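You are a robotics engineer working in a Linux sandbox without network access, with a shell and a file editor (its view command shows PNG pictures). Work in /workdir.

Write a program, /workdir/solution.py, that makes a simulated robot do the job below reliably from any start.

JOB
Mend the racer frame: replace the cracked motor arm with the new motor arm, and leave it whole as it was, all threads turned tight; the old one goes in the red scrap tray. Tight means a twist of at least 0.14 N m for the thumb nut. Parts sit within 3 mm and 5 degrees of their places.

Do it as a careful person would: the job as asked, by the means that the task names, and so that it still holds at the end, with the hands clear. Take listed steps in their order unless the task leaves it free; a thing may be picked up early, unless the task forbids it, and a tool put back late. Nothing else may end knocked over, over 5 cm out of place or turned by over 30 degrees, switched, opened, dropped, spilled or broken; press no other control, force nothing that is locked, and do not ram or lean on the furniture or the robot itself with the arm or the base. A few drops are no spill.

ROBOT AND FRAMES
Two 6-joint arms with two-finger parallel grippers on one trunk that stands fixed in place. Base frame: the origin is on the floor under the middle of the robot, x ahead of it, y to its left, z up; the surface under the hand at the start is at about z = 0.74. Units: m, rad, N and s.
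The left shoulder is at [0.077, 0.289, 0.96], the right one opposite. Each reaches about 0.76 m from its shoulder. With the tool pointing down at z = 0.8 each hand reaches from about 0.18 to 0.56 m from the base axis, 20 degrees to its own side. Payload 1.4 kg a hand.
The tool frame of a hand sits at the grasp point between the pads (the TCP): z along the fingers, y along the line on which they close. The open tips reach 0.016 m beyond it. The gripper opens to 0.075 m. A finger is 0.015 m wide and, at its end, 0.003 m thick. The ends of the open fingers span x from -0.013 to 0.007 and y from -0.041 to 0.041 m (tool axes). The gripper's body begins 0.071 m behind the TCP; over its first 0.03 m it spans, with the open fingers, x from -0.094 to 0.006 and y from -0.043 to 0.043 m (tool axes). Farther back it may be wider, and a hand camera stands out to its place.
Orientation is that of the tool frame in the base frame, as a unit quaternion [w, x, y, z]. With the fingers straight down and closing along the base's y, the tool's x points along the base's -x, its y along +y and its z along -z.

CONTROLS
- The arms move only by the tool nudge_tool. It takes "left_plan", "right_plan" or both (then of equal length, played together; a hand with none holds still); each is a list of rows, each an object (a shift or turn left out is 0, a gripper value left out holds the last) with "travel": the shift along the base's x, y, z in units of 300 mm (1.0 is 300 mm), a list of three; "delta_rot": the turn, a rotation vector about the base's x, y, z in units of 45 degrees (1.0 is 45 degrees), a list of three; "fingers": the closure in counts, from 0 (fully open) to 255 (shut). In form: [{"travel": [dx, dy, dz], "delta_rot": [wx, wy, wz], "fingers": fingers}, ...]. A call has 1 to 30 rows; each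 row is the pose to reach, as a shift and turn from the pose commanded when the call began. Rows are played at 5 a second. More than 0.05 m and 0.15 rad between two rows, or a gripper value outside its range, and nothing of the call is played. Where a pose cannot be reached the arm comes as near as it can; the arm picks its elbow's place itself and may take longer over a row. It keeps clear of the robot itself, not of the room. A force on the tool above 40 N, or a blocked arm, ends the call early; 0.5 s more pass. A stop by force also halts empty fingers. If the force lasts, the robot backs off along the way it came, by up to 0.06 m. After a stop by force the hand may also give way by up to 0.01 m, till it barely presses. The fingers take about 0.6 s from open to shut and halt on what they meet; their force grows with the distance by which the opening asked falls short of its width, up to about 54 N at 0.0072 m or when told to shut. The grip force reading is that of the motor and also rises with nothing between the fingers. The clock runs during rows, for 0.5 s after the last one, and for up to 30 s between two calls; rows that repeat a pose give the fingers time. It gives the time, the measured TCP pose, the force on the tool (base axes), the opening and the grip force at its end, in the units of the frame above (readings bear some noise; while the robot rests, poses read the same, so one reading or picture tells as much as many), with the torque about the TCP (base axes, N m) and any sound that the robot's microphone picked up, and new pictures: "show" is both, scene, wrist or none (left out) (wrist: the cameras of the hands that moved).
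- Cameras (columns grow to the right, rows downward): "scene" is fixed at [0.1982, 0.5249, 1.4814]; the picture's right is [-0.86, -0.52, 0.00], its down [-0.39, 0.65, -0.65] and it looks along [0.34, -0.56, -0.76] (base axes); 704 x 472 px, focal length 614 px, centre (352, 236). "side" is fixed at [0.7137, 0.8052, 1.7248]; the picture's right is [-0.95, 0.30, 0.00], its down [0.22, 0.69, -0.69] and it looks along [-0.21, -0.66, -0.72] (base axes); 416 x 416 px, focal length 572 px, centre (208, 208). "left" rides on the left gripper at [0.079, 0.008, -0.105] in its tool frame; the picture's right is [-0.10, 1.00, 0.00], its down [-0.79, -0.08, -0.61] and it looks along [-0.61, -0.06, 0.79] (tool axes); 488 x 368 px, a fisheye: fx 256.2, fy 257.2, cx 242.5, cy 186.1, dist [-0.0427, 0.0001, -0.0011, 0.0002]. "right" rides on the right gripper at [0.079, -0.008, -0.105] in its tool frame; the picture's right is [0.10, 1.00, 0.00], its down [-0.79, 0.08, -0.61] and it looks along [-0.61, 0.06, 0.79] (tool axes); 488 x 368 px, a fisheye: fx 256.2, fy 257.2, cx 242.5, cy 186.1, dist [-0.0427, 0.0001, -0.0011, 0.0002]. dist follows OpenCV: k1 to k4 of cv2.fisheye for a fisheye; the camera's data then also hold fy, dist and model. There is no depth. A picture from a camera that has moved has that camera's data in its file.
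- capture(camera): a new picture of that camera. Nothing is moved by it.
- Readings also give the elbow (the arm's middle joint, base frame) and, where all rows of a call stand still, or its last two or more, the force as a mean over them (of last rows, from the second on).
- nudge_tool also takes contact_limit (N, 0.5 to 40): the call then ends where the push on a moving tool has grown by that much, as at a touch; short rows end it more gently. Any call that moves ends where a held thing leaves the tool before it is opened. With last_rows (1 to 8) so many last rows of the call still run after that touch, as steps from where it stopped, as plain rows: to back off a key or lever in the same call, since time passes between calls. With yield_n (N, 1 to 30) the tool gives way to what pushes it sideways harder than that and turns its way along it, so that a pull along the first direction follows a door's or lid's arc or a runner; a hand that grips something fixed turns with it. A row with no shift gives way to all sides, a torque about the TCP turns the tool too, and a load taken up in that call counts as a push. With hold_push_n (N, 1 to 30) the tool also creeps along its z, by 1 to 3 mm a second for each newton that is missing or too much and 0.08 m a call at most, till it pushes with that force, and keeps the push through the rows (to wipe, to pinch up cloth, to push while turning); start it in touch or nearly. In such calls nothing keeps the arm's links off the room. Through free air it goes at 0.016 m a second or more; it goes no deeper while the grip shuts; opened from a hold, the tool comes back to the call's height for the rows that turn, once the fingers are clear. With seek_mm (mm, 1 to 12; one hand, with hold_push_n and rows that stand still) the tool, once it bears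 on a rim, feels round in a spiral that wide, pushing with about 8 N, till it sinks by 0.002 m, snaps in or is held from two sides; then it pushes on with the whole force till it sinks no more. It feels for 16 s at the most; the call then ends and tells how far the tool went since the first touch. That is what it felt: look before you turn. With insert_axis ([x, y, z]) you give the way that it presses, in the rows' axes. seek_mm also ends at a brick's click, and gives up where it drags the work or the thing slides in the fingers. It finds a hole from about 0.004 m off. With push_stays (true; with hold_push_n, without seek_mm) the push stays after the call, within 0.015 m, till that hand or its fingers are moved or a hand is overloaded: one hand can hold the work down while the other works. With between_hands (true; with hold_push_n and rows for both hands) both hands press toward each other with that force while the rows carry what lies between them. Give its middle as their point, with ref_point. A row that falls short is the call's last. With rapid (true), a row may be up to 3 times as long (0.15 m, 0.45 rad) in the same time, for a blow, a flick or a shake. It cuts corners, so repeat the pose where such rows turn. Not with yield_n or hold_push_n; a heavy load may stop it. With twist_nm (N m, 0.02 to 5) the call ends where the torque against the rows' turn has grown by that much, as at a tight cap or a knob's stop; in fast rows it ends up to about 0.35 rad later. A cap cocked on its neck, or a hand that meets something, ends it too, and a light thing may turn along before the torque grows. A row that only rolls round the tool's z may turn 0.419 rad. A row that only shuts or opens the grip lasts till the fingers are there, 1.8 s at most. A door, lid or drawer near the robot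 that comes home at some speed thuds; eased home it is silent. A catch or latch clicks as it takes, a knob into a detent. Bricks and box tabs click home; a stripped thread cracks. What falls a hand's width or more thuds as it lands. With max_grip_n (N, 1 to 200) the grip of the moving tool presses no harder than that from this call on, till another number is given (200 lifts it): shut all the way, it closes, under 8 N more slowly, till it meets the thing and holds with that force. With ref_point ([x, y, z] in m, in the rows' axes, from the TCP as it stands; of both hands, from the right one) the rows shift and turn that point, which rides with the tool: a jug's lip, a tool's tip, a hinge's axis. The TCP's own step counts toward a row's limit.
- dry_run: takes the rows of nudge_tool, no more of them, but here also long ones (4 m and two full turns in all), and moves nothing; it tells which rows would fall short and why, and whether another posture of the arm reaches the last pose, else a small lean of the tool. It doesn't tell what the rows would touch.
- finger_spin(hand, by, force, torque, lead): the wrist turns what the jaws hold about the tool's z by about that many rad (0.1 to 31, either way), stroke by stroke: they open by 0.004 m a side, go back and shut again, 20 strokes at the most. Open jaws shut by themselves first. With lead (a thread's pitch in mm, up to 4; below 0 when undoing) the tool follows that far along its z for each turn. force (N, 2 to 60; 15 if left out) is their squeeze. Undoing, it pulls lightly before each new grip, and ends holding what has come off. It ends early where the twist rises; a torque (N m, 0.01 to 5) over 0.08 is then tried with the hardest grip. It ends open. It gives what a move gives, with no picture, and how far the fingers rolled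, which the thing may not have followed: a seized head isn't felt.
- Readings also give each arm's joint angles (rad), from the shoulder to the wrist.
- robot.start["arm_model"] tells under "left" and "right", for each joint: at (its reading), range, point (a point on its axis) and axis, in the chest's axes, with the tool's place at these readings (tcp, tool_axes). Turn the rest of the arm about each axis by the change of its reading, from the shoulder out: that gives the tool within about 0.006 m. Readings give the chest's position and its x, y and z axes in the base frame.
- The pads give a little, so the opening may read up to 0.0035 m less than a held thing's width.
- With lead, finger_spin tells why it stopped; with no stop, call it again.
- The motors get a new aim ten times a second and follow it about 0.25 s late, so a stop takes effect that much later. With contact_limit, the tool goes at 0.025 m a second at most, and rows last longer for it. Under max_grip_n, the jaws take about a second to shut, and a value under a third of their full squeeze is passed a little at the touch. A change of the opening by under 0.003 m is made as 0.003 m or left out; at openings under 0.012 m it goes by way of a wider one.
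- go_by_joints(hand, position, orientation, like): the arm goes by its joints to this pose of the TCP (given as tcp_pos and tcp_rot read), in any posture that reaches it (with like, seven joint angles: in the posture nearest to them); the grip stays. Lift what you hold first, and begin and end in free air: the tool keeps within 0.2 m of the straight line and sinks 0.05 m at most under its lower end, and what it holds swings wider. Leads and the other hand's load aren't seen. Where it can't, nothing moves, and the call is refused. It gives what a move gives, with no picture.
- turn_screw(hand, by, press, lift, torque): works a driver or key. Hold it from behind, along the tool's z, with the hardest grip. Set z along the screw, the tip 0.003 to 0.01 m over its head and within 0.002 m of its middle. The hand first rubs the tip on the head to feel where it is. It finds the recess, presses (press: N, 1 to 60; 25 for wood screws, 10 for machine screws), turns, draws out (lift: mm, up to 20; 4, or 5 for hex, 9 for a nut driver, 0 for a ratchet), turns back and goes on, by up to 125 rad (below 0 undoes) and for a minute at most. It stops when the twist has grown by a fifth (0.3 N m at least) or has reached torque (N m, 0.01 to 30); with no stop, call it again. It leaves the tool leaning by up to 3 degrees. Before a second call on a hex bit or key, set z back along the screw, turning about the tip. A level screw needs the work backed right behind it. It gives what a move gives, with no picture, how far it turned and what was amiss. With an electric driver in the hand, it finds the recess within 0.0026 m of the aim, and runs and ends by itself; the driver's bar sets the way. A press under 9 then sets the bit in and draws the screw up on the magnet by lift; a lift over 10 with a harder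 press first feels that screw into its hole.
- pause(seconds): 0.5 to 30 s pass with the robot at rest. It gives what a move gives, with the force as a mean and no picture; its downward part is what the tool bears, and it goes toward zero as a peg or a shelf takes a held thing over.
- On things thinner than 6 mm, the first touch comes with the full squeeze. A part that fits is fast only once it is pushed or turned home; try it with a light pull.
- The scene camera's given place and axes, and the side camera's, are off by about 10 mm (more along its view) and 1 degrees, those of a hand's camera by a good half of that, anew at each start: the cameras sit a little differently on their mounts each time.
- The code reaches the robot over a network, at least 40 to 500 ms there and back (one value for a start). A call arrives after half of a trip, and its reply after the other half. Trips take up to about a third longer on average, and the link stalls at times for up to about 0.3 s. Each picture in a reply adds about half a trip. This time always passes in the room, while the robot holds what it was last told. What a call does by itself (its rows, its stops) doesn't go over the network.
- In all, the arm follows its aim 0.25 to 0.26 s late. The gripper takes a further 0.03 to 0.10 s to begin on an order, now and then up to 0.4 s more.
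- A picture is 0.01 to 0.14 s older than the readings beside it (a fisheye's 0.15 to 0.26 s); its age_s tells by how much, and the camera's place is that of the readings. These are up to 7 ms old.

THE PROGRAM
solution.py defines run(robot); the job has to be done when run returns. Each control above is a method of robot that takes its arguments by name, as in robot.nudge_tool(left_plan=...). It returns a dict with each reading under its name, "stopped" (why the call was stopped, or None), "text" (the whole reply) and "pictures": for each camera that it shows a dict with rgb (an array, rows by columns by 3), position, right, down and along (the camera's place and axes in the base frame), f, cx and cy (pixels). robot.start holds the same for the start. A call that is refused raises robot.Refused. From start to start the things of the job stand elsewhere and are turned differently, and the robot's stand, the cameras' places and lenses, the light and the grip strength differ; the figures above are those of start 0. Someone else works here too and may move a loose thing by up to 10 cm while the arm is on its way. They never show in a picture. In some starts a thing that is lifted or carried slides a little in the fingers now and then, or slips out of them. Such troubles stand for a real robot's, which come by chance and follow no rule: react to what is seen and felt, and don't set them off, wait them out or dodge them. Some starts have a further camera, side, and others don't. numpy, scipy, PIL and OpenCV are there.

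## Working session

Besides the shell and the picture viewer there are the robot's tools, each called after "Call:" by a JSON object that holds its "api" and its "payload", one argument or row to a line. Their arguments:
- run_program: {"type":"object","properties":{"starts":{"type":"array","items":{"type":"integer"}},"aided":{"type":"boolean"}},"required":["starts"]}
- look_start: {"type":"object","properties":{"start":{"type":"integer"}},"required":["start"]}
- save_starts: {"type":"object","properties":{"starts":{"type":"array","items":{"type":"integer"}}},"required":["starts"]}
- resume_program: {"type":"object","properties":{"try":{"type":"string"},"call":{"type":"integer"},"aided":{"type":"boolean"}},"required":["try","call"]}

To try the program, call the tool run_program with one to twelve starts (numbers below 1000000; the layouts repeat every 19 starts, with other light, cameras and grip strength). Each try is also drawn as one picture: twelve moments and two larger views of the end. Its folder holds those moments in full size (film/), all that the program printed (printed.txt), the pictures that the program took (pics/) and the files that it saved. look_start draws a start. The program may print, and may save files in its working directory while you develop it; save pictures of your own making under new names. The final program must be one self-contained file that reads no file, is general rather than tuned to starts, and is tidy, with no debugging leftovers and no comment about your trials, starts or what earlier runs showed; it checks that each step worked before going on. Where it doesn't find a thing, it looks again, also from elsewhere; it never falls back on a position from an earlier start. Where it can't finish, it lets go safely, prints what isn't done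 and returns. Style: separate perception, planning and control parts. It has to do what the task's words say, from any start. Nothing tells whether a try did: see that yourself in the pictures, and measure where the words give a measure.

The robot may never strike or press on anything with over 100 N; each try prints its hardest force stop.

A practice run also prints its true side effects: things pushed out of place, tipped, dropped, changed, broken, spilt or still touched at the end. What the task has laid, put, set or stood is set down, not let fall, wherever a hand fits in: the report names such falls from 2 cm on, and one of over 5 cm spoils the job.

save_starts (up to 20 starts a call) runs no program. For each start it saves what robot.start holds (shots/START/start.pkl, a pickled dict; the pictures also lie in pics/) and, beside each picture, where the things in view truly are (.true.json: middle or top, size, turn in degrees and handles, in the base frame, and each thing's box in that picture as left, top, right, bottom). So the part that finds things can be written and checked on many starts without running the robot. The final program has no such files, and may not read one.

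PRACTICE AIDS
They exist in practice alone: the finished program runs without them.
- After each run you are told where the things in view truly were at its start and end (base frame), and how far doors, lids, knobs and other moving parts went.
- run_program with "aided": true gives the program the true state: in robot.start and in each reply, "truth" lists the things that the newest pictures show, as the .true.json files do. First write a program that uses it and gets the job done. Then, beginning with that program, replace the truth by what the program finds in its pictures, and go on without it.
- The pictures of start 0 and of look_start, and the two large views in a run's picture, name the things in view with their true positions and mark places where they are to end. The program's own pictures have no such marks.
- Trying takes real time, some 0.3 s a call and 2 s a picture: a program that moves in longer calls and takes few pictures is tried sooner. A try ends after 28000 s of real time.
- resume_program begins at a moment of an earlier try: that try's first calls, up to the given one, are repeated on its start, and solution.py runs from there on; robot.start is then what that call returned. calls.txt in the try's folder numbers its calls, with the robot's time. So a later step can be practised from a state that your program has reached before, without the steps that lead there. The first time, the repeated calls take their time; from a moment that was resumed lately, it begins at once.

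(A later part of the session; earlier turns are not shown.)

Call:
{"api": "run_program", "payload": {
  "starts": [200,201,202,203,204,205,206,207,208,209,210,211],
  "aided": false
}}

```text
start 200: the program ran to its end; ended at 1229 s after 347 calls; force stops 0; side effects: none; picture: runs/033_start200/film.png
truly, at the start (base frame, m): motor arm middle [0.529, 0.001, 0.78], turned -45.0 degrees; motor arm middle [0.529, 0.099, 0.78], turned 45.0 degrees; motor arm middle [0.431, 0.099, 0.78], turned 135.0 degrees; motor arm middle [0.246, 0.276, 0.757], turned 63.0 degrees; clamp plate middle [0.48, 0.05, 0.779], turned -90.0 degrees; thumb nut middle [0.428, 0.05, 0.781], turned -90.0 degrees; thumb nut middle [0.532, 0.05, 0.781], turned -90.0 degrees; cracked motor arm middle [0.431, 0.001, 0.78], turned -135.0 degrees; red scrap tray top [0.47, -0.2, 0.744], turned -90.0 degrees; receiver box middle [0.265, 0.07, 0.755], turned -96.0 degrees; racer body middle [0.48, 0.05, 0.763], turned -90.0 degrees; scrap tray middle [0.47, -0.2, 0.754], turned -90.0 degrees
truly, at the end (base frame, m): motor arm middle [0.527, -0.001, 0.78], turned -48.0 degrees; motor arm middle [0.531, 0.098, 0.78], turned 42.0 degrees; motor arm middle [0.431, 0.099, 0.78], turned 135.0 degrees; motor arm middle [0.43, 0.002, 0.78], turned -137.0 degrees; clamp plate middle [0.48, 0.05, 0.779], turned -91.0 degrees; thumb nut middle [0.428, 0.051, 0.781], turned -109.0 degrees; thumb nut middle [0.532, 0.049, 0.781], turned -152.0 degrees; cracked motor arm middle [0.471, -0.202, 0.761], turned -89.0 degrees; red scrap tray top [0.477, -0.201, 0.744], turned -90.0 degrees; scrap tray middle [0.477, -0.201, 0.754], turned -90.0 degrees; receiver box middle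 [0.265, 0.07, 0.755], turned -96.0 degrees; racer body middle [0.48, 0.05, 0.763], turned -91.0 degrees
The racer is mended.

start 201: the program ran to its end; ended at 1356 s after 402 calls; force stops 0; side effects: none; picture: runs/033_start201/film.png
truly, at the start (base frame, m): motor arm middle [0.579, 0.051, 0.78], turned -45.0 degrees; motor arm middle [0.579, 0.149, 0.78], turned 45.0 degrees; motor arm middle [0.481, 0.149, 0.78], turned 135.0 degrees; motor arm middle [0.41, 0.352, 0.757], turned -131.0 degrees; clamp plate middle [0.53, 0.1, 0.779], turned -90.0 degrees; thumb nut middle [0.478, 0.1, 0.781], turned -90.0 degrees; thumb nut middle [0.582, 0.1, 0.781], turned -90.0 degrees; cracked motor arm middle [0.481, 0.051, 0.78], turned -135.0 degrees; red scrap tray top [0.52, -0.15, 0.744], turned -90.0 degrees; receiver box middle [0.315, 0.12, 0.755], turned -96.0 degrees; racer body middle [0.53, 0.1, 0.763], turned -90.0 degrees; scrap tray middle [0.52, -0.15, 0.754], turned -90.0 degrees
truly, at the end (base frame, m): motor arm middle [0.578, 0.05, 0.78], turned -47.0 degrees; motor arm middle [0.581, 0.148, 0.78], turned 42.0 degrees; motor arm middle [0.481, 0.149, 0.78], turned 136.0 degrees; motor arm middle [0.48, 0.052, 0.78], turned -136.0 degrees; clamp plate middle [0.53, 0.1, 0.779], turned -91.0 degrees; thumb nut middle [0.478, 0.101, 0.781], turned -104.0 degrees; thumb nut middle [0.582, 0.099, 0.781], turned -143.0 degrees; cracked motor arm middle [0.525, -0.15, 0.761], turned -89.0 degrees; red scrap tray top [0.531, -0.149, 0.744], turned -91.0 degrees; receiver box middle [0.315, 0.12, 0.755], turned -96.0 degrees; scrap tray middle [0.531, -0.149, 0.754], turned -91.0 degrees; racer body middle [0.53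, 0.1, 0.763], turned -91.0 degrees
The racer is mended.

start 202: the program ran to its end; ended at 1222 s after 351 calls; force stops 0; side effects: none; picture: runs/033_start202/film.png
truly, at the start (base frame, m): motor arm middle [0.529, 0.051, 0.78], turned -45.0 degrees; motor arm middle [0.529, 0.149, 0.78], turned 45.0 degrees; motor arm middle [0.431, 0.149, 0.78], turned 135.0 degrees; motor arm middle [0.313, 0.333, 0.757], turned 179.0 degrees; clamp plate middle [0.48, 0.1, 0.779], turned -90.0 degrees; thumb nut middle [0.428, 0.1, 0.781], turned -90.0 degrees; thumb nut middle [0.532, 0.1, 0.781], turned -90.0 degrees; cracked motor arm middle [0.431, 0.051, 0.78], turned -135.0 degrees; red scrap tray top [0.47, -0.15, 0.744], turned -90.0 degrees; scrap tray middle [0.47, -0.15, 0.754], turned -90.0 degrees; receiver box middle [0.265, 0.12, 0.755], turned -96.0 degrees; racer body middle [0.48, 0.1, 0.763], turned -90.0 degrees
truly, at the end (base frame, m): motor arm middle [0.528, 0.05, 0.78], turned -47.0 degrees; motor arm middle [0.53, 0.149, 0.78], turned 44.0 degrees; motor arm middle [0.431, 0.149, 0.78], turned 135.0 degrees; motor arm middle [0.43, 0.052, 0.78], turned -136.0 degrees; clamp plate middle [0.48, 0.099, 0.779], turned -91.0 degrees; thumb nut middle [0.428, 0.101, 0.781], turned -98.0 degrees; thumb nut middle [0.532, 0.099, 0.781], turned -109.0 degrees; cracked motor arm middle [0.47, -0.152, 0.761], turned -87.0 degrees; red scrap tray top [0.477, -0.15, 0.744], turned -90.0 degrees; receiver box middle [0.265, 0.12, 0.755], turned -96.0 degrees; scrap tray middle [0.477, -0.15, 0.754], turned -90.0 degrees; racer body middle [0.48, 0.1, 0.763], turned -91.0 degrees
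The racer is mended.

start 203: the program ran to its end; ended at 1385 s after 394 calls; force stops 0; side effects: none; picture: runs/033_start203/film.png
truly, at the start (base frame, m): motor arm middle [0.579, 0.051, 0.78], turned -45.0 degrees; motor arm middle [0.579, 0.149, 0.78], turned 45.0 degrees; motor arm middle [0.481, 0.149, 0.78], turned 135.0 degrees; motor arm middle [0.511, 0.445, 0.757], turned -68.0 degrees; clamp plate middle [0.53, 0.1, 0.779], turned -90.0 degrees; thumb nut middle [0.478, 0.1, 0.781], turned -90.0 degrees; thumb nut middle [0.582, 0.1, 0.781], turned -90.0 degrees; cracked motor arm middle [0.481, 0.051, 0.78], turned -135.0 degrees; red scrap tray top [0.52, -0.15, 0.744], turned -90.0 degrees; receiver box middle [0.315, 0.12, 0.755], turned -96.0 degrees; racer body middle [0.53, 0.1, 0.763], turned -90.0 degrees; scrap tray middle [0.52, -0.15, 0.754], turned -90.0 degrees
truly, at the end (base frame, m): motor arm middle [0.578, 0.05, 0.78], turned -48.0 degrees; motor arm middle [0.58, 0.149, 0.78], turned 45.0 degrees; motor arm middle [0.481, 0.15, 0.78], turned 135.0 degrees; motor arm middle [0.48, 0.052, 0.78], turned -137.0 degrees; clamp plate middle [0.53, 0.1, 0.779], turned -91.0 degrees; thumb nut middle [0.478, 0.101, 0.781], turned -87.0 degrees; thumb nut middle [0.582, 0.099, 0.781], turned -142.0 degrees; cracked motor arm middle [0.519, -0.151, 0.761], turned -90.0 degrees; red scrap tray top [0.522, -0.149, 0.744], turned -90.0 degrees; receiver box middle [0.315, 0.12, 0.755], turned -96.0 degrees; scrap tray middle [0.522, -0.149, 0.754], turned -90.0 degrees; racer body middle [0.53, 0.1, 0.763], turned -91.0 degrees
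The racer is mended.

start 204: the program ran to its end; ended at 1301 s after 355 calls; force stops 0; side effects: none; picture: runs/033_start204/film.png
truly, at the start (base frame, m): motor arm middle [0.529, 0.151, 0.78], turned -45.0 degrees; motor arm middle [0.529, 0.249, 0.78], turned 45.0 degrees; motor arm middle [0.431, 0.249, 0.78], turned 135.0 degrees; motor arm middle [0.441, 0.393, 0.757], turned 116.0 degrees; clamp plate middle [0.48, 0.2, 0.779], turned -90.0 degrees; thumb nut middle [0.428, 0.2, 0.781], turned -90.0 degrees; thumb nut middle [0.532, 0.2, 0.781], turned -90.0 degrees; cracked motor arm middle [0.431, 0.151, 0.78], turned -135.0 degrees; red scrap tray top [0.47, -0.05, 0.744], turned -90.0 degrees; receiver box middle [0.265, 0.22, 0.755], turned -96.0 degrees; racer body middle [0.48, 0.2, 0.763], turned -90.0 degrees; scrap tray middle [0.47, -0.05, 0.754], turned -90.0 degrees; leaflet middle [0.694, 0.191, 0.873], turned -89.0 degrees
truly, at the end (base frame, m): motor arm middle [0.529, 0.15, 0.78], turned -45.0 degrees; motor arm middle [0.529, 0.249, 0.78], turned 45.0 degrees; motor arm middle [0.432, 0.25, 0.78], turned 133.0 degrees; motor arm middle [0.429, 0.152, 0.78], turned -137.0 degrees; clamp plate middle [0.479, 0.2, 0.779], turned -91.0 degrees; thumb nut middle [0.428, 0.201, 0.781], turned -87.0 degrees; thumb nut middle [0.532, 0.199, 0.781], turned -105.0 degrees; cracked motor arm middle [0.479, -0.048, 0.761], turned -89.0 degrees; red scrap tray top [0.485, -0.045, 0.744], turned -90.0 degrees; receiver box middle [0.265, 0.22, 0.755], turned -96.0 degrees; racer body middle [0.48, 0.2, 0.763], turned -91.0 degrees; scrap tray middle [0.485, -0.045, 0.754], turned -90.0 degrees
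Setback while putting the cracked arm in the scrap tray: the scrap tray was not where it was expected.
Setback while putting the cracked arm in the scrap tray: the scrap tray was not where it was expected.
The racer is mended.

start 205: the program ran to its end; ended at 1172 s after 338 calls; force stops 0; side effects: none; picture: runs/033_start205/film.png
truly, at the start (base frame, m): motor arm middle [0.529, 0.101, 0.78], turned -45.0 degrees; motor arm middle [0.529, 0.199, 0.78], turned 45.0 degrees; motor arm middle [0.431, 0.199, 0.78], turned 135.0 degrees; motor arm middle [0.512, 0.337, 0.757], turned -53.0 degrees; clamp plate middle [0.48, 0.15, 0.779], turned -90.0 degrees; thumb nut middle [0.428, 0.15, 0.781], turned -90.0 degrees; thumb nut middle [0.532, 0.15, 0.781], turned -90.0 degrees; cracked motor arm middle [0.431, 0.101, 0.78], turned -135.0 degrees; red scrap tray top [0.47, -0.1, 0.744], turned -90.0 degrees; receiver box middle [0.265, 0.17, 0.755], turned -96.0 degrees; racer body middle [0.48, 0.15, 0.763], turned -90.0 degrees; scrap tray middle [0.47, -0.1, 0.754], turned -90.0 degrees
truly, at the end (base frame, m): motor arm middle [0.528, 0.1, 0.78], turned -46.0 degrees; motor arm middle [0.529, 0.199, 0.781], turned 46.0 degrees; motor arm middle [0.431, 0.2, 0.78], turned 134.0 degrees; motor arm middle [0.43, 0.102, 0.78], turned -137.0 degrees; clamp plate middle [0.479, 0.15, 0.779], turned -91.0 degrees; thumb nut middle [0.428, 0.151, 0.781], turned -86.0 degrees; thumb nut middle [0.297, -0.01, 0.748], turned -94.0 degrees; cracked motor arm middle [0.473, -0.1, 0.761], turned -91.0 degrees; red scrap tray top [0.47, -0.098, 0.744], turned -90.0 degrees; receiver box middle [0.265, 0.17, 0.755], turned -96.0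 degrees; racer body middle [0.48, 0.15, 0.763], turned -91.0 degrees; scrap tray middle [0.47, -0.098, 0.754], turned -90.0 degrees
Setback while screwing a thumb nut on: the fingers did not shut on the thumb nut.
Setback while screwing a thumb nut on: the fingers did not shut on the thumb nut.
Setback while screwing a thumb nut on: the fingers did not shut on the thumb nut.
Setback while screwing a thumb nut on: the fingers did not shut on the thumb nut.
Setback while screwing a thumb nut on: the fingers did not shut on the thumb nut.
Setback while screwing a thumb nut on: the fingers did not shut on the thumb nut.
Setback while screwing a thumb nut on: the fingers did not shut on the thumb nut.
Not done: screwing a thumb nut on.

start 206: the program ran to its end; ended at 1490 s after 423 calls; force stops 0; side effects: none; picture: runs/033_start206/film.png
truly, at the start (base frame, m): motor arm middle [0.529, 0.001, 0.78], turned -45.0 degrees; motor arm middle [0.529, 0.099, 0.78], turned 45.0 degrees; motor arm middle [0.431, 0.099, 0.78], turned 135.0 degrees; motor arm middle [0.537, 0.252, 0.757], turned -112.0 degrees; clamp plate middle [0.48, 0.05, 0.779], turned -90.0 degrees; thumb nut middle [0.428, 0.05, 0.781], turned -90.0 degrees; thumb nut middle [0.532, 0.05, 0.781], turned -90.0 degrees; cracked motor arm middle [0.431, 0.001, 0.78], turned -135.0 degrees; red scrap tray top [0.47, -0.2, 0.744], turned -90.0 degrees; scrap tray middle [0.47, -0.2, 0.754], turned -90.0 degrees; receiver box middle [0.265, 0.07, 0.755], turned -96.0 degrees; racer body middle [0.48, 0.05, 0.763], turned -90.0 degrees
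truly, at the end (base frame, m): motor arm middle [0.528, 0.0, 0.78], turned -47.0 degrees; motor arm middle [0.531, 0.098, 0.78], turned 43.0 degrees; motor arm middle [0.432, 0.099, 0.78], turned 134.0 degrees; motor arm middle [0.43, 0.002, 0.78], turned -136.0 degrees; clamp plate middle [0.48, 0.05, 0.779], turned -91.0 degrees; thumb nut middle [0.428, 0.051, 0.781], turned -107.0 degrees; thumb nut middle [0.532, 0.049, 0.781], turned -120.0 degrees; cracked motor arm middle [0.472, -0.199, 0.761], turned -87.0 degrees; red scrap tray top [0.478, -0.2, 0.744], turned -90.0 degrees; scrap tray middle [0.478, -0.2, 0.754], turned -90.0 degrees; receiver box middle [0.265, 0.07, 0.755], turned -96.0 degrees; racer body middle [0.48, 0.05, 0.763], turned -91.0 degrees
Setback while putting the clamp plate back: the clamp plate was not where it was expected.
The racer is mended.

start 207: the program ran to its end; ended at 1527 s after 413 calls; force stops 0; side effects: none; picture: runs/033_start207/film.png
truly, at the start (base frame, m): motor arm middle [0.579, 0.051, 0.78], turned -45.0 degrees; motor arm middle [0.579, 0.149, 0.78], turned 45.0 degrees; motor arm middle [0.481, 0.149, 0.78], turned 135.0 degrees; motor arm middle [0.454, 0.282, 0.757], turned 148.0 degrees; clamp plate middle [0.53, 0.1, 0.779], turned -90.0 degrees; thumb nut middle [0.478, 0.1, 0.781], turned -90.0 degrees; thumb nut middle [0.582, 0.1, 0.781], turned -90.0 degrees; cracked motor arm middle [0.481, 0.051, 0.78], turned -135.0 degrees; red scrap tray top [0.52, -0.15, 0.744], turned -90.0 degrees; receiver box middle [0.315, 0.12, 0.755], turned -96.0 degrees; racer body middle [0.53, 0.1, 0.763], turned -90.0 degrees; scrap tray middle [0.52, -0.15, 0.754], turned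 -90.0 degrees
truly, at the end (base frame, m): motor arm middle [0.578, 0.05, 0.78], turned -47.0 degrees; motor arm middle [0.581, 0.148, 0.78], turned 43.0 degrees; motor arm middle [0.482, 0.149, 0.78], turned 134.0 degrees; motor arm middle [0.481, 0.051, 0.78], turned -135.0 degrees; clamp plate middle [0.53, 0.1, 0.779], turned -91.0 degrees; thumb nut middle [0.478, 0.101, 0.781], turned -87.0 degrees; thumb nut middle [0.582, 0.099, 0.781], turned 169.0 degrees; cracked motor arm middle [0.521, -0.151, 0.761], turned -89.0 degrees; red scrap tray top [0.521, -0.15, 0.744], turned -90.0 degrees; receiver box middle [0.315, 0.12, 0.755], turned -96.0 degrees; scrap tray middle [0.521, -0.15, 0.754], turned -90.0 degrees; racer body middle [0.53, 0.1, 0.763], turned -91.0 degrees
Setback while taking a thumb nut off: the thumb nut was not where it was expected.
Setback while screwing a thumb nut on: the thumb nut was not where it was expected.
The racer is mended.

start 208: the program ran to its end; ended at 1285 s after 364 calls; force stops 0; side effects: none; picture: runs/033_start208/film.png
truly, at the start (base frame, m): motor arm middle [0.529, 0.001, 0.78], turned -45.0 degrees; motor arm middle [0.529, 0.099, 0.78], turned 45.0 degrees; motor arm middle [0.431, 0.099, 0.78], turned 135.0 degrees; motor arm middle [0.566, 0.369, 0.757], turned -124.0 degrees; clamp plate middle [0.48, 0.05, 0.779], turned -90.0 degrees; thumb nut middle [0.428, 0.05, 0.781], turned -90.0 degrees; thumb nut middle [0.532, 0.05, 0.781], turned -90.0 degrees; cracked motor arm middle [0.431, 0.001, 0.78], turned -135.0 degrees; red scrap tray top [0.47, -0.2, 0.744], turned -90.0 degrees; receiver box middle [0.265, 0.07, 0.755], turned -96.0 degrees; scrap tray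 middle [0.47, -0.2, 0.754], turned -90.0 degrees; racer body middle [0.48, 0.05, 0.763], turned -90.0 degrees
truly, at the end (base frame, m): motor arm middle [0.528, 0.0, 0.78], turned -47.0 degrees; motor arm middle [0.529, 0.099, 0.78], turned 45.0 degrees; motor arm middle [0.432, 0.1, 0.78], turned 134.0 degrees; motor arm middle [0.43, 0.002, 0.78], turned -136.0 degrees; clamp plate middle [0.48, 0.049, 0.779], turned -91.0 degrees; thumb nut middle [0.428, 0.051, 0.781], turned -98.0 degrees; thumb nut middle [0.532, 0.049, 0.781], turned -90.0 degrees; cracked motor arm middle [0.472, -0.2, 0.761], turned -89.0 degrees; red scrap tray top [0.477, -0.201, 0.744], turned -90.0 degrees; scrap tray middle [0.477, -0.201, 0.754], turned -90.0 degrees; receiver box middle [0.265, 0.07, 0.755], turned -96.0 degrees; racer body middle [0.48, 0.05, 0.763], turned -91.0 degrees
Setback while screwing a thumb nut on: the fingers did not get around the thumb nut.
The racer is mended.

start 209: the program ran to its end; ended at 1378 s after 409 calls; force stops 0; side effects: none; picture: runs/033_start209/film.png
truly, at the start (base frame, m): motor arm middle [0.579, 0.001, 0.78], turned -45.0 degrees; motor arm middle [0.579, 0.099, 0.78], turned 45.0 degrees; motor arm middle [0.481, 0.099, 0.78], turned 135.0 degrees; motor arm middle [0.464, 0.253, 0.757], turned -74.0 degrees; clamp plate middle [0.53, 0.05, 0.779], turned -90.0 degrees; thumb nut middle [0.478, 0.05, 0.781], turned -90.0 degrees; thumb nut middle [0.582, 0.05, 0.781], turned -90.0 degrees; cracked motor arm middle [0.481, 0.001, 0.78], turned -135.0 degrees; red scrap tray top [0.52, -0.2, 0.744], turned -90.0 degrees; receiver box middle [0.315, 0.07, 0.755], turned -96.0 degrees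; racer body middle [0.53, 0.05, 0.763], turned -90.0 degrees; scrap tray middle [0.52, -0.2, 0.754], turned -90.0 degrees
truly, at the end (base frame, m): motor arm middle [0.578, 0.0, 0.78], turned -48.0 degrees; motor arm middle [0.581, 0.098, 0.78], turned 43.0 degrees; motor arm middle [0.482, 0.099, 0.78], turned 135.0 degrees; motor arm middle [0.479, 0.002, 0.78], turned -137.0 degrees; clamp plate middle [0.53, 0.049, 0.779], turned -91.0 degrees; thumb nut middle [0.478, 0.051, 0.781], turned -107.0 degrees; thumb nut middle [0.582, 0.049, 0.781], turned -151.0 degrees; cracked motor arm middle [0.524, -0.201, 0.761], turned -89.0 degrees; red scrap tray top [0.529, -0.2, 0.744], turned -90.0 degrees; receiver box middle [0.315, 0.07, 0.755], turned -96.0 degrees; scrap tray middle [0.529, -0.2, 0.754], turned -90.0 degrees; racer body middle [0.53, 0.05, 0.763], turned -91.0 degrees
The racer is mended.

start 210: the program ran to its end; ended at 1529 s after 412 calls; force stops 0; side effects: none; picture: runs/033_start210/film.png
truly, at the start (base frame, m): motor arm middle [0.529, 0.101, 0.78], turned -45.0 degrees; motor arm middle [0.529, 0.199, 0.78], turned 45.0 degrees; motor arm middle [0.431, 0.199, 0.78], turned 135.0 degrees; motor arm middle [0.431, 0.402, 0.757], turned -18.0 degrees; clamp plate middle [0.48, 0.15, 0.779], turned -90.0 degrees; thumb nut middle [0.428, 0.15, 0.781], turned -90.0 degrees; thumb nut middle [0.532, 0.15, 0.781], turned -90.0 degrees; cracked motor arm middle [0.431, 0.101, 0.78], turned -135.0 degrees; red scrap tray top [0.47, -0.1, 0.744], turned -90.0 degrees; receiver box middle [0.265, 0.17, 0.755], turned -96.0 degrees; scrap tray middle [0.47, -0.1, 0.754], turned -90.0 degrees; racer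 body middle [0.48, 0.15, 0.763], turned -90.0 degrees
truly, at the end (base frame, m): motor arm middle [0.528, 0.1, 0.78], turned -46.0 degrees; motor arm middle [0.529, 0.199, 0.78], turned 45.0 degrees; motor arm middle [0.432, 0.2, 0.78], turned 133.0 degrees; motor arm middle [0.43, 0.102, 0.78], turned -137.0 degrees; clamp plate middle [0.479, 0.15, 0.779], turned -91.0 degrees; thumb nut middle [0.428, 0.151, 0.781], turned -89.0 degrees; thumb nut middle [0.532, 0.149, 0.781], turned -15.0 degrees; cracked motor arm middle [0.477, -0.102, 0.761], turned -90.0 degrees; red scrap tray top [0.479, -0.1, 0.744], turned -90.0 degrees; receiver box middle [0.265, 0.17, 0.755], turned -96.0 degrees; racer body middle [0.48, 0.15, 0.763], turned -91.0 degrees; scrap tray middle [0.479, -0.1, 0.754], turned -90.0 degrees
Setback while fitting the new arm: the motor arm was not where it was expected.
Setback while screwing a thumb nut on: the thumb nut slipped out of the fingers.
The racer is mended.

start 211: the program ran to its end; ended at 1281 s after 328 calls; force stops 0; side effects: none; picture: runs/033_start211/film.png
truly, at the start (base frame, m): motor arm middle [0.579, 0.101, 0.78], turned -45.0 degrees; motor arm middle [0.579, 0.199, 0.78], turned 45.0 degrees; motor arm middle [0.481, 0.199, 0.78], turned 135.0 degrees; motor arm middle [0.444, 0.423, 0.757], turned -127.0 degrees; clamp plate middle [0.53, 0.15, 0.779], turned -90.0 degrees; thumb nut middle [0.478, 0.15, 0.781], turned -90.0 degrees; thumb nut middle [0.582, 0.15, 0.781], turned -90.0 degrees; cracked motor arm middle [0.481, 0.101, 0.78], turned -135.0 degrees; red scrap tray top [0.52, -0.1, 0.744], turned -90.0 degrees; receiver box middle [0.315, 0.17, 0.755],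 turned -96.0 degrees; scrap tray middle [0.52, -0.1, 0.754], turned -90.0 degrees; racer body middle [0.53, 0.15, 0.763], turned -90.0 degrees
truly, at the end (base frame, m): motor arm middle [0.578, 0.099, 0.78], turned -48.0 degrees; motor arm middle [0.581, 0.197, 0.78], turned 42.0 degrees; motor arm middle [0.482, 0.2, 0.78], turned 135.0 degrees; motor arm middle [0.481, 0.101, 0.78], turned -135.0 degrees; clamp plate middle [0.53, 0.149, 0.779], turned -91.0 degrees; thumb nut middle [0.478, 0.151, 0.781], turned -78.0 degrees; thumb nut middle [0.582, 0.149, 0.781], turned -121.0 degrees; cracked motor arm middle [0.525, -0.102, 0.761], turned -90.0 degrees; red scrap tray top [0.531, -0.098, 0.744], turned -90.0 degrees; receiver box middle [0.315, 0.17, 0.755], turned -96.0 degrees; racer body middle [0.53, 0.15, 0.763], turned -91.0 degrees; scrap tray middle [0.531, -0.098, 0.754], turned -90.0 degrees
The racer is mended.
```

```bash
cd /workdir/runs/033_start205; ls; tail -60 calls.txt | awk '{printf "%s:%s:%s ", $1,$2,substr($4,1,3)}'; ls pics | tail -30 | tr '\n' ' '
```

```text
calls.txt
film
film.png
pics
printed.txt
solution.py
279:1031.9:cap 280:1032.2:cap 281:1035.4:nud 282:1038.6:nud 283:1040.3:nud 284:1043.2:nud 285:1047.0:nud 286:1047.8:cap 287:1048.2:cap 288:1050.7:nud 289:1053.8:nud 290:1055.8:nud 291:1058.9:nud 292:1061.8:nud 293:1065.5:nud 294:1066.5:cap 295:1066.9:cap 296:1069.4:nud 297:1072.6:nud 298:1074.7:nud 299:1077.8:nud 300:1080.6:nud 301:1082.3:nud 302:1084.0:nud 303:1085.8:nud 304:1089.6:nud 305:1090.5:cap 306:1090.9:cap 307:1093.5:nud 308:1096.4:nud 309:1099.5:nud 310:1102.5:nud 311:1104.3:nud 312:1108.1:nud 313:1109.0:cap 314:1109.3:cap 315:1111.8:nud 316:1114.9:nud 317:1118.1:nud 318:1121.0:nud 319:1124.8:nud 320:1125.7:cap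 321:1126.1:cap 322:1128.6:nud 323:1131.7:nud 324:1134.9:nud 325:1137.9:nud 326:1142.2:nud 327:1143.1:cap 328:1143.5:cap 329:1146.1:nud 330:1149.0:nud 331:1152.2:nud 332:1154.0:nud 333:1155.8:nud 334:1157.6:nud 335:1160.6:nud 336:1164.5:nud 337:1166.8:nud 338:1171.8:nud 369_left.json 369_left.png 370_left.json 370_left.png 371_left.json 371_left.png 372_scene.json 372_scene.png 373_side.json 373_side.png 374_left.json 374_left.png 375_left.json 375_left.png 376_left.json 376_left.png 377_left.json 377_left.png 378_left.json 378_left.png 379_left.json 379_left.png 380_left.json 380_left.png 381_left.json 381_left.png 382_left.json 382_left.png 383_left.json 383_left.png 
```

View /workdir/runs/033_start205/film.png

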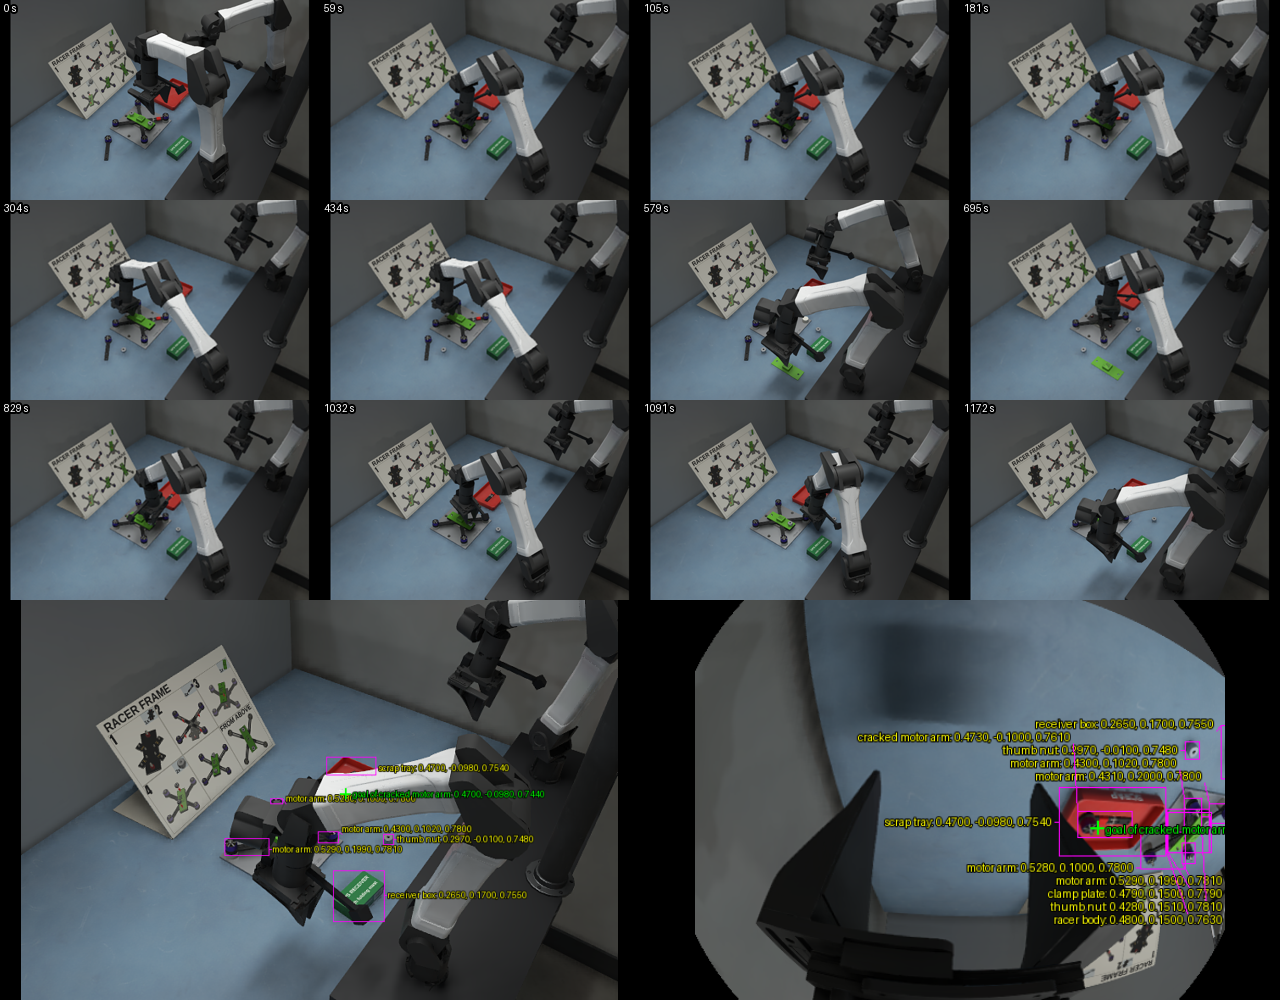

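```bash
cd /workdir/runs/033_start205; python3 - <<'E'
import cv2,glob,numpy as np
fs=sorted(glob.glob('pics/*.png'))
fs=[f for f in fs if 'left' in f and int(f[5:8])>=318][:12]
ims=[]
for f in fs:
    im=cv2.imread(f); cv2.putText(im,f[5:8],(5,20),0,0.7,(255,255,255),2); ims.append(im)
cv2.imwrite('/workdir/v/s.png',np.vstack([np.hstack(ims[i:i+4]) for i in range(0,12,4)]))
print(fs)
E
ls pics | grep png | sed -n '310,335p' | tr '\n' ' '; cat /workdir/dev/fit.py
```

```text
['pics/322_left.png', 'pics/323_left.png', 'pics/326_left.png', 'pics/327_left.png', 'pics/328_left.png', 'pics/329_left.png', 'pics/330_left.png', 'pics/333_left.png', 'pics/334_left.png', 'pics/335_left.png', 'pics/336_left.png', 'pics/337_left.png']
EDGE_NOISE = 0.8
MODEL_SLACK = spread(0.1, 0.05)
WIDE, NEAR = (10, 8, 6, 4, 2.5, 1.5, 1.5), (6, 4, 2.5, 1.5, 1.5)
SEARCH_SIGMAS, SEARCH_STEPS, SEARCH_COUNTS = 4.5, np.array([4.0, 3.0, 3.0]), (3, 16, 20)


class Sighting:
    """A group of bodies in one picture, among others that may hide it: brings the belief in line with its edges."""

    def __init__(self, view, camera, group, others):
        self.view, self.camera, self.belief, self.group = view, camera, camera.belief, group
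        self.bodies = group + [body for body in others if body not in group]
        self.agreeing, self.expected = np.zeros((2, len(group)))

    def frames(self, bodies):
        back = inverse(self.camera.world)
        return np.array([back @ body.world for body in bodies])

    def outline(self):
        return Outline(self.view, [body.shape for body in self.bodies], self.frames(self.bodies), len(self.group))

    @property
    def share(self):
        """The share of the expected edges that the last fit found."""
        return self.agreeing.sum() / max(1, self.expected.sum())

    def misses(self, body):
        """Whether the last fit failed to find a body of the group that should have shown."""
        k = self.group.index(body)
        return self.expected[k] >= 12 and self.agreeing[k] < 0.55 * self.expected[k]

    def slack(self, body):
        """How far a fit of the body's outline may be off; a small body's size tells little about its distance."""
        sight = np.r_[unit(carry(inverse(body.world), self.camera.world[:3, 3])), np.zeros(3)]
        return MODEL_SLACK + np.outer(sight, sight) * body.range_slack ** 2

    def guesses(self):
        """Likely changes of the errors under which the picture shows many of the group's edges, the best first."""
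        outline, frames = self.outline(), self.frames(self.group)
        outline.thin_out(250)
        if len(outline.points) < 12:
            return
        seen, slope = outline.seen(frames), self.group[0].slope_against(self.camera)
        values, vectors = np.linalg.eigh(slope @ self.belief.doubt @ slope.T)
        twists = vectors * np.sqrt(np.maximum(values, 0))
        shifts, turns = np.split(adjoint(frames[0]) @ twists, 2)
        motions = shifts.T + np.cross(turns.T, seen[:, None])
        flow = (self.view.project(seen[:, None] + 1e-3 * motions) - self.view.project(seen)[:, None]) / 1e-3
        blur, ways = (found[..., -3:] for found in np.linalg.eigh(np.einsum("eic,ejc->ij", flow, flow) / len(seen)))
        counts = np.minimum(np.round(np.sqrt(np.abs(blur)) * SEARCH_SIGMAS / SEARCH_STEPS), SEARCH_COUNTS)
        grid = lattice(*(np.arange(-n, n + 1) * SEARCH_SIGMAS / max(n, 1) for n in counts)).reshape(-1, 3)
        grid = grid[np.linalg.norm(grid, axis=1) <= SEARCH_SIGMAS]
        trials = grid @ ways.T
        score = outline.support(self.view.project(seen[:, None] + np.einsum("ti,eic->etc", trials, motions))).mean(0)
        score -= 0.003 * (grid ** 2).sum(1)
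        for _ in range(3):
            best = score.argmax()
            if score[best] < 0.15:
                return
            yield self.belief.explain(slope, twists @ trials[best])
            score[(grid - grid[best]) ** 2 @ blur < 6 ** 2] = 0

    def fit(self, change, reaches=NEAR):
        """Refine the belief on the group's edges, beginning at a change of the errors."""
        belief, memory = self.belief, self.belief.remember()
        belief.recall(memory, change)
        doubt, trusted = belief.doubt, np.ones(len(self.group), bool)
        for reach in reaches:
            outline = self.outline()
            if not len(outline.points):
                break
            found, clarity = outline.match(self.frames(self.group), reach)
            slopes = {k: self.group[k].slope_against(self.camera) for k in np.unique(outline.owner) if trusted[k]}
            for _ in range(3):
                gaps, jacobian = outline.gaps(self.frames(self.group), found)
                weights = clarity / (1 + (gaps / (0.3 * reach)) ** 2) / EDGE_NOISE ** 2
                stiffness, pull = np.zeros_like(doubt), np.zeros(len(doubt))
                for k, slope in slopes.items():
                    own = outline.owner == k
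                    weighted = jacobian[own].T * weights[own]
                    eased = slope.T @ np.linalg.inv(np.eye(6) + weighted @ jacobian[own] @ self.slack(self.group[k]))
                    stiffness += eased @ weighted @ jacobian[own] @ slope
                    pull += eased @ weighted @ gaps[own]
                doubt = np.linalg.solve(np.eye(len(doubt)) + memory[1] @ stiffness, memory[1])
                change = doubt @ (stiffness @ change - pull)
                belief.recall(memory, change)
            agree = (np.abs(outline.gaps(self.frames(self.group), found)[0]) < 1.0) & (clarity > 0.3)
            self.agreeing = np.bincount(outline.owner, agree, len(self.group))
            self.expected = np.bincount(outline.owner, None, len(self.group))
            trusted = (self.agreeing > 0.4 * self.expected) | (reach > 3)
        belief.doubt = (doubt + doubt.T) / 2

    def confirm(self, changes=None, reaches=NEAR, least=12):
        """Fit from one guess after another. Gives whether one was borne out; if none was, the belief stays."""
        memory = self.belief.remember()
        for change in self.guesses() if changes is None else changes:
            self.fit(change, reaches)
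            if self.share > 0.55 and self.agreeing.sum() >= least:
                return True
            self.belief.recall(memory)
        return False
```

View /workdir/v/s.png

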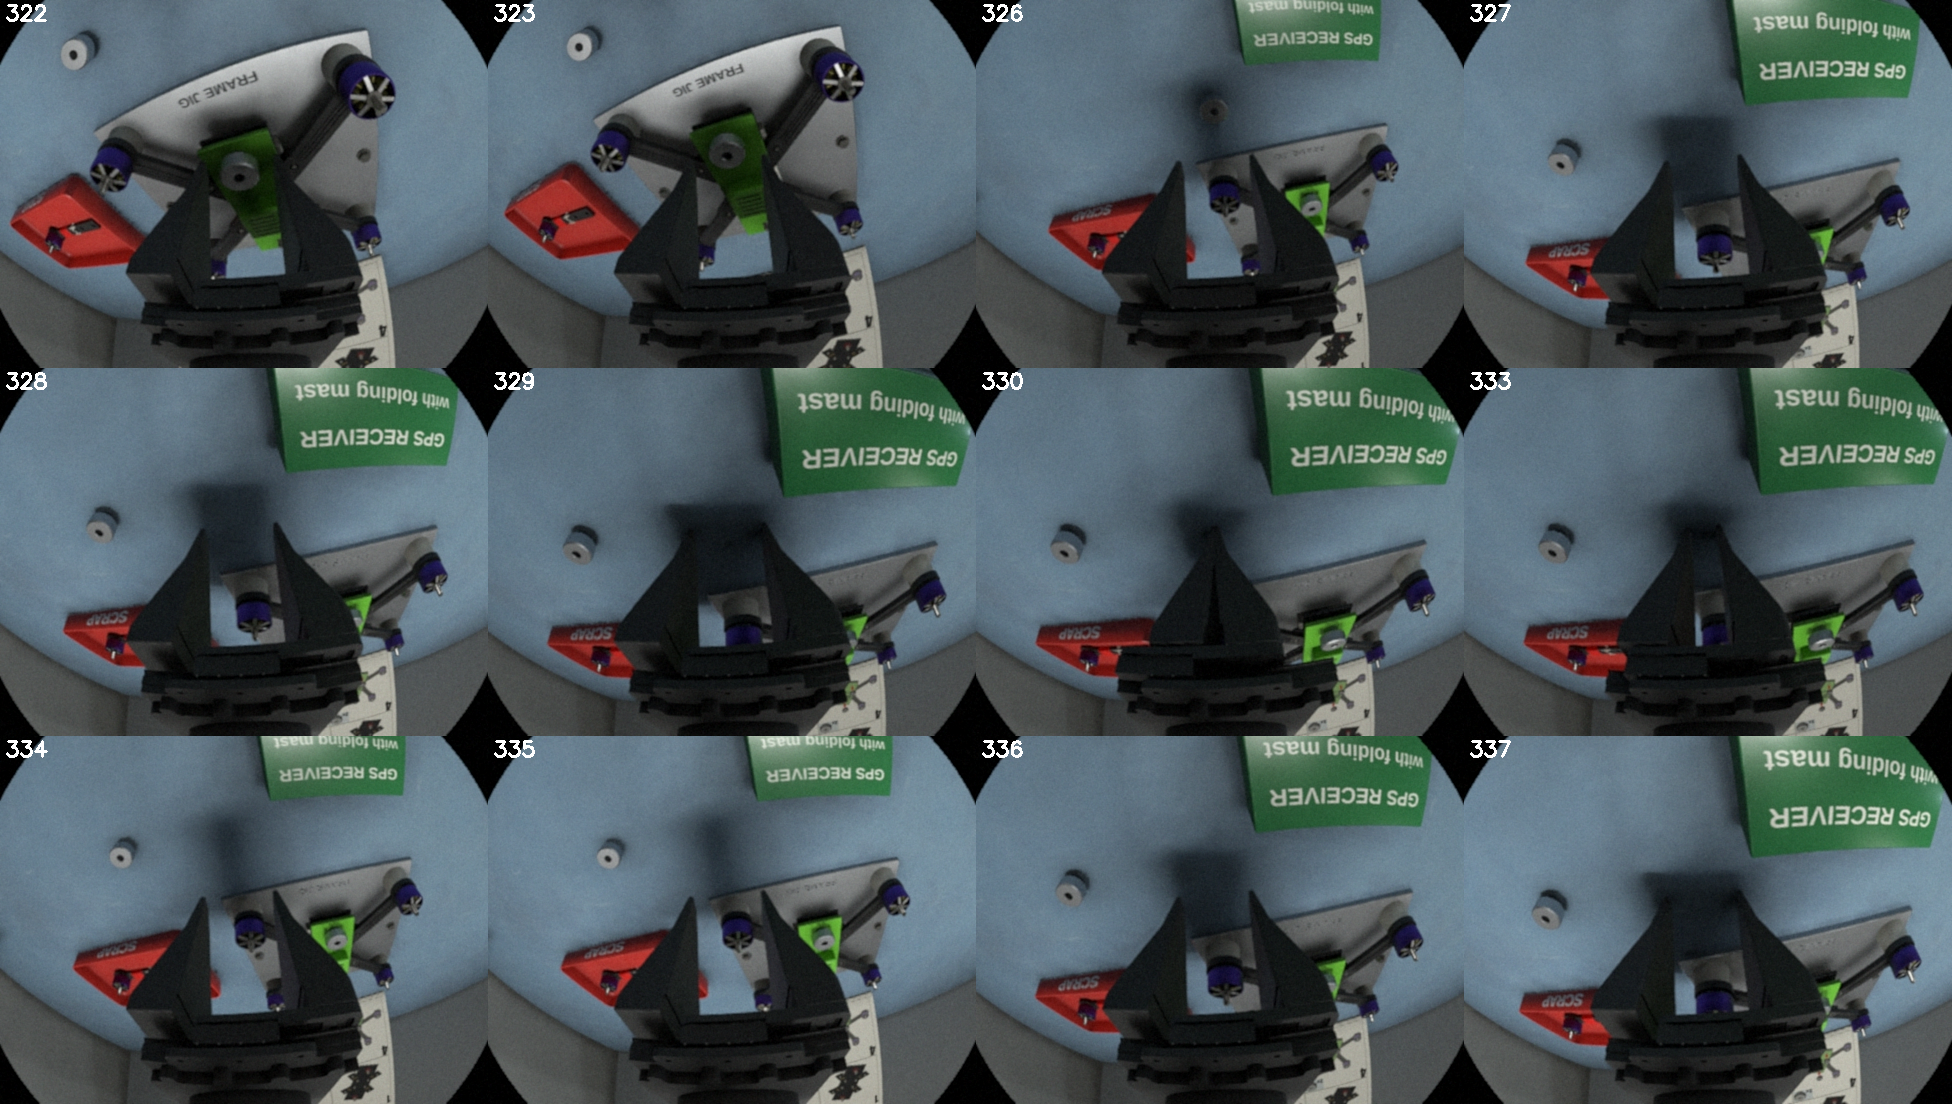

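```bash
cd /workdir/dev; cat cam.py; cat arm.py | sed -n 1,63p; cat ../runs/033_start205/pics/327_left.json; ls ../shots | tr '\n' ' '
```

```text
# ======================================================================================================================
# Perception
# ======================================================================================================================


class View:
    """One picture with its lens and the camera pose that the robot reports for it."""

    def __init__(self, picture):
        self.rgb = np.asarray(picture["rgb"], np.float32)
        self.focal = np.array([picture["f"], picture.get("fy", picture["f"])], float)
        self.fisheye = picture.get("model") == "fisheye"
        self.centre = np.array([picture["cx"], picture["cy"]], float) - (0.0 if self.fisheye else 0.5)
        self.dist = np.asarray(picture["dist"], float) if self.fisheye else np.zeros(4)
        axes = np.column_stack([picture["right"], picture["down"], picture["along"]])
        self.reported = pose(picture["position"], Rotation.from_matrix(axes).as_matrix())

    def _bent(self, angle):
        square = angle * angle
        k = self.dist
        return angle * (1 + square * (k[0] + square * (k[1] + square * (k[2] + square * k[3]))))

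    def project(self, points):
        """Pixels of points given in the camera's frame."""
        off_axis = np.hypot(points[..., 0], points[..., 1]) + 1e-12
        if self.fisheye:
            radius = self._bent(np.arctan2(off_axis, points[..., 2]))
        else:
            radius = off_axis / np.maximum(points[..., 2], 1e-6)
        return points[..., :2] * (radius / off_axis)[..., None] * self.focal + self.centre

    def rays(self, pixels):
        """Unit directions of pixels in the camera's frame."""
        plane = (np.asarray(pixels, float) - self.centre) / self.focal
        radius = np.linalg.norm(plane, axis=-1) + 1e-12
        angle = radius.copy() if self.fisheye else np.arctan(radius)
        for _ in range(6 if self.fisheye else 0):
            angle = np.minimum(angle + radius - self._bent(angle), 1.6)
        return np.concatenate([plane * (np.sin(angle) / radius)[..., None], np.cos(angle)[..., None]], -1)

    def shows(self, pixels, margin=4):
        height, width = self.rgb.shape[:2]
        inside = (pixels >= margin).all(-1) & (pixels[..., 0] < width - margin) & (pixels[..., 1] < height - margin)
        if self.fisheye:
            inside &= np.linalg.norm((pixels - self.centre) / self.focal, axis=-1) < 0.96
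        return inside

    def sample(self, pixels):
        """Colours at pixels of the shape (rows, columns, 2)."""
        return cv2.remap(self.rgb, pixels.astype(np.float32), None, cv2.INTER_LINEAR, borderMode=cv2.BORDER_REPLICATE)


STEADY_ERRORS = np.array([40, 40, 55, 55, 40, 40]) * 1e-3
PASSING_ERRORS = np.array([5, 5, 7, 7, 5, 5]) * 1e-3
BASE_ERRORS, FINGERTIP_ERRORS = np.full(3, 2 * MM), np.full(3, 4 * MM)
MOUNT_ERRORS = (4, 4, 9)


class Arm:
    """Where a hand truly is: its readings corrected by steady joint offsets, a shifted base and passing errors."""

    def __init__(self, belief, start, side):
        chest = pose(start["chest position"], Rotation.from_matrix(np.array(start["chest axes"]).T).as_matrix())
        self.belief, self.side, self.chain = belief, side, Chain(start["arm_model"][side], chest)
        self.state, self.joints, self.pictured_joints = np.zeros(15), self.chain.zero, self.chain.zero
        belief.enrol(self, np.diag(np.r_[STEADY_ERRORS, BASE_ERRORS, PASSING_ERRORS] ** 2))
        working = pose((0.45, self.chain.tool[1, 3], TABLE_HEIGHT + 0.04), self.chain.tool[:3, :3])
        jacobian = self.chain.forward(self.chain.solve(working, self.joints)[0])[1]
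        belief.impose(belief.rows(self, np.pad(jacobian[:3], ((0, 0), (0, 9)))), np.zeros(3), FINGERTIP_ERRORS)
        self.fingers = Body(belief, frame=np.eye(4), parent=self)
        self.note(start)
        mount = inverse(self.read) @ View(start["pictures"][side]).reported
        self.camera = Body(belief, frame=mount, parent=self, covariance=spread(MOUNT_ERRORS, 0.5))

    def note(self, reply):
        """Take in the readings of a reply; the passing errors change as the arm moves."""
        w, x, y, z = reply[self.side + "_tcp_rot"]
        self.read = pose(reply[self.side + "_tcp_pos"], Rotation.from_quat([x, y, z, w]).as_matrix())
        self.opening = reply[self.side + "_grip_width"]
        joints = self.chain.reconcile(np.array(reply[self.side + "_joint angles"])[MOVING_JOINTS], self.read)
        travel = np.abs(joints - self.joints)
        play, kept = 0.0004 + np.minimum(0.002, travel / 2 + travel.max() / 20), 1.0
        if self.side in reply.get("pictures", {}):
            kept, self.pictured_joints = math.exp(-np.abs(joints - self.pictured_joints).max() / 0.5), joints
        fade = np.r_[np.ones(9), np.full(6, kept)]
        self.joints, self.state = joints, self.state * fade
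        self.belief.restate(self, self.belief.rows(self, np.diag(fade)))
        self.belief.loosen(self, np.diag(np.r_[np.zeros(9), PASSING_ERRORS ** 2 * (1 - kept ** 2) + play ** 2]))

    @staticmethod
    def shifted(state, change):
        return state + change

    @property
    def joint_errors(self):
        return self.state[:6] + self.state[9:]

    def world_at(self, joints):
        return pose(self.state[6:9]) @ self.chain.tool_at(joints + self.joint_errors)

    @property
    def world(self):
        return self.world_at(self.joints)

    def slope(self):
        tool, jacobian = self.chain.forward(self.joints + self.joint_errors)
        about = adjoint(pose(tool[:3, 3] + self.state[6:9]))
        return self.belief.rows(self, about @ np.hstack([jacobian, np.eye(6)[:, :3], jacobian]))

    def joints_for(self, goal, seed=None):
        """The joint readings that put the tool truly at a pose, and whether they do."""
        chain = self.chain.shifted(self.joint_errors)
        return chain.solve(pose(-self.state[6:9]) @ goal, chain.guess(goal) if seed is None else seed)


{"position": [0.2242, 0.1049, 0.8673], "right": [0.2494, 0.9684, -0.0042], "down": [0.6374, -0.1608, 0.7536], "along": [0.7291, -0.1905, -0.6573], "f": 256.2, "cx": 242.5, "cy": 186.1, "fy": 257.2, "dist": [-0.0427, 0.0001, -0.0011, 0.0002], "model": "fisheye", "age_s": 0.217}0 1 10 11 12 13 14 15 16 17 18 2 3 4 5 6 7 8 9 
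```

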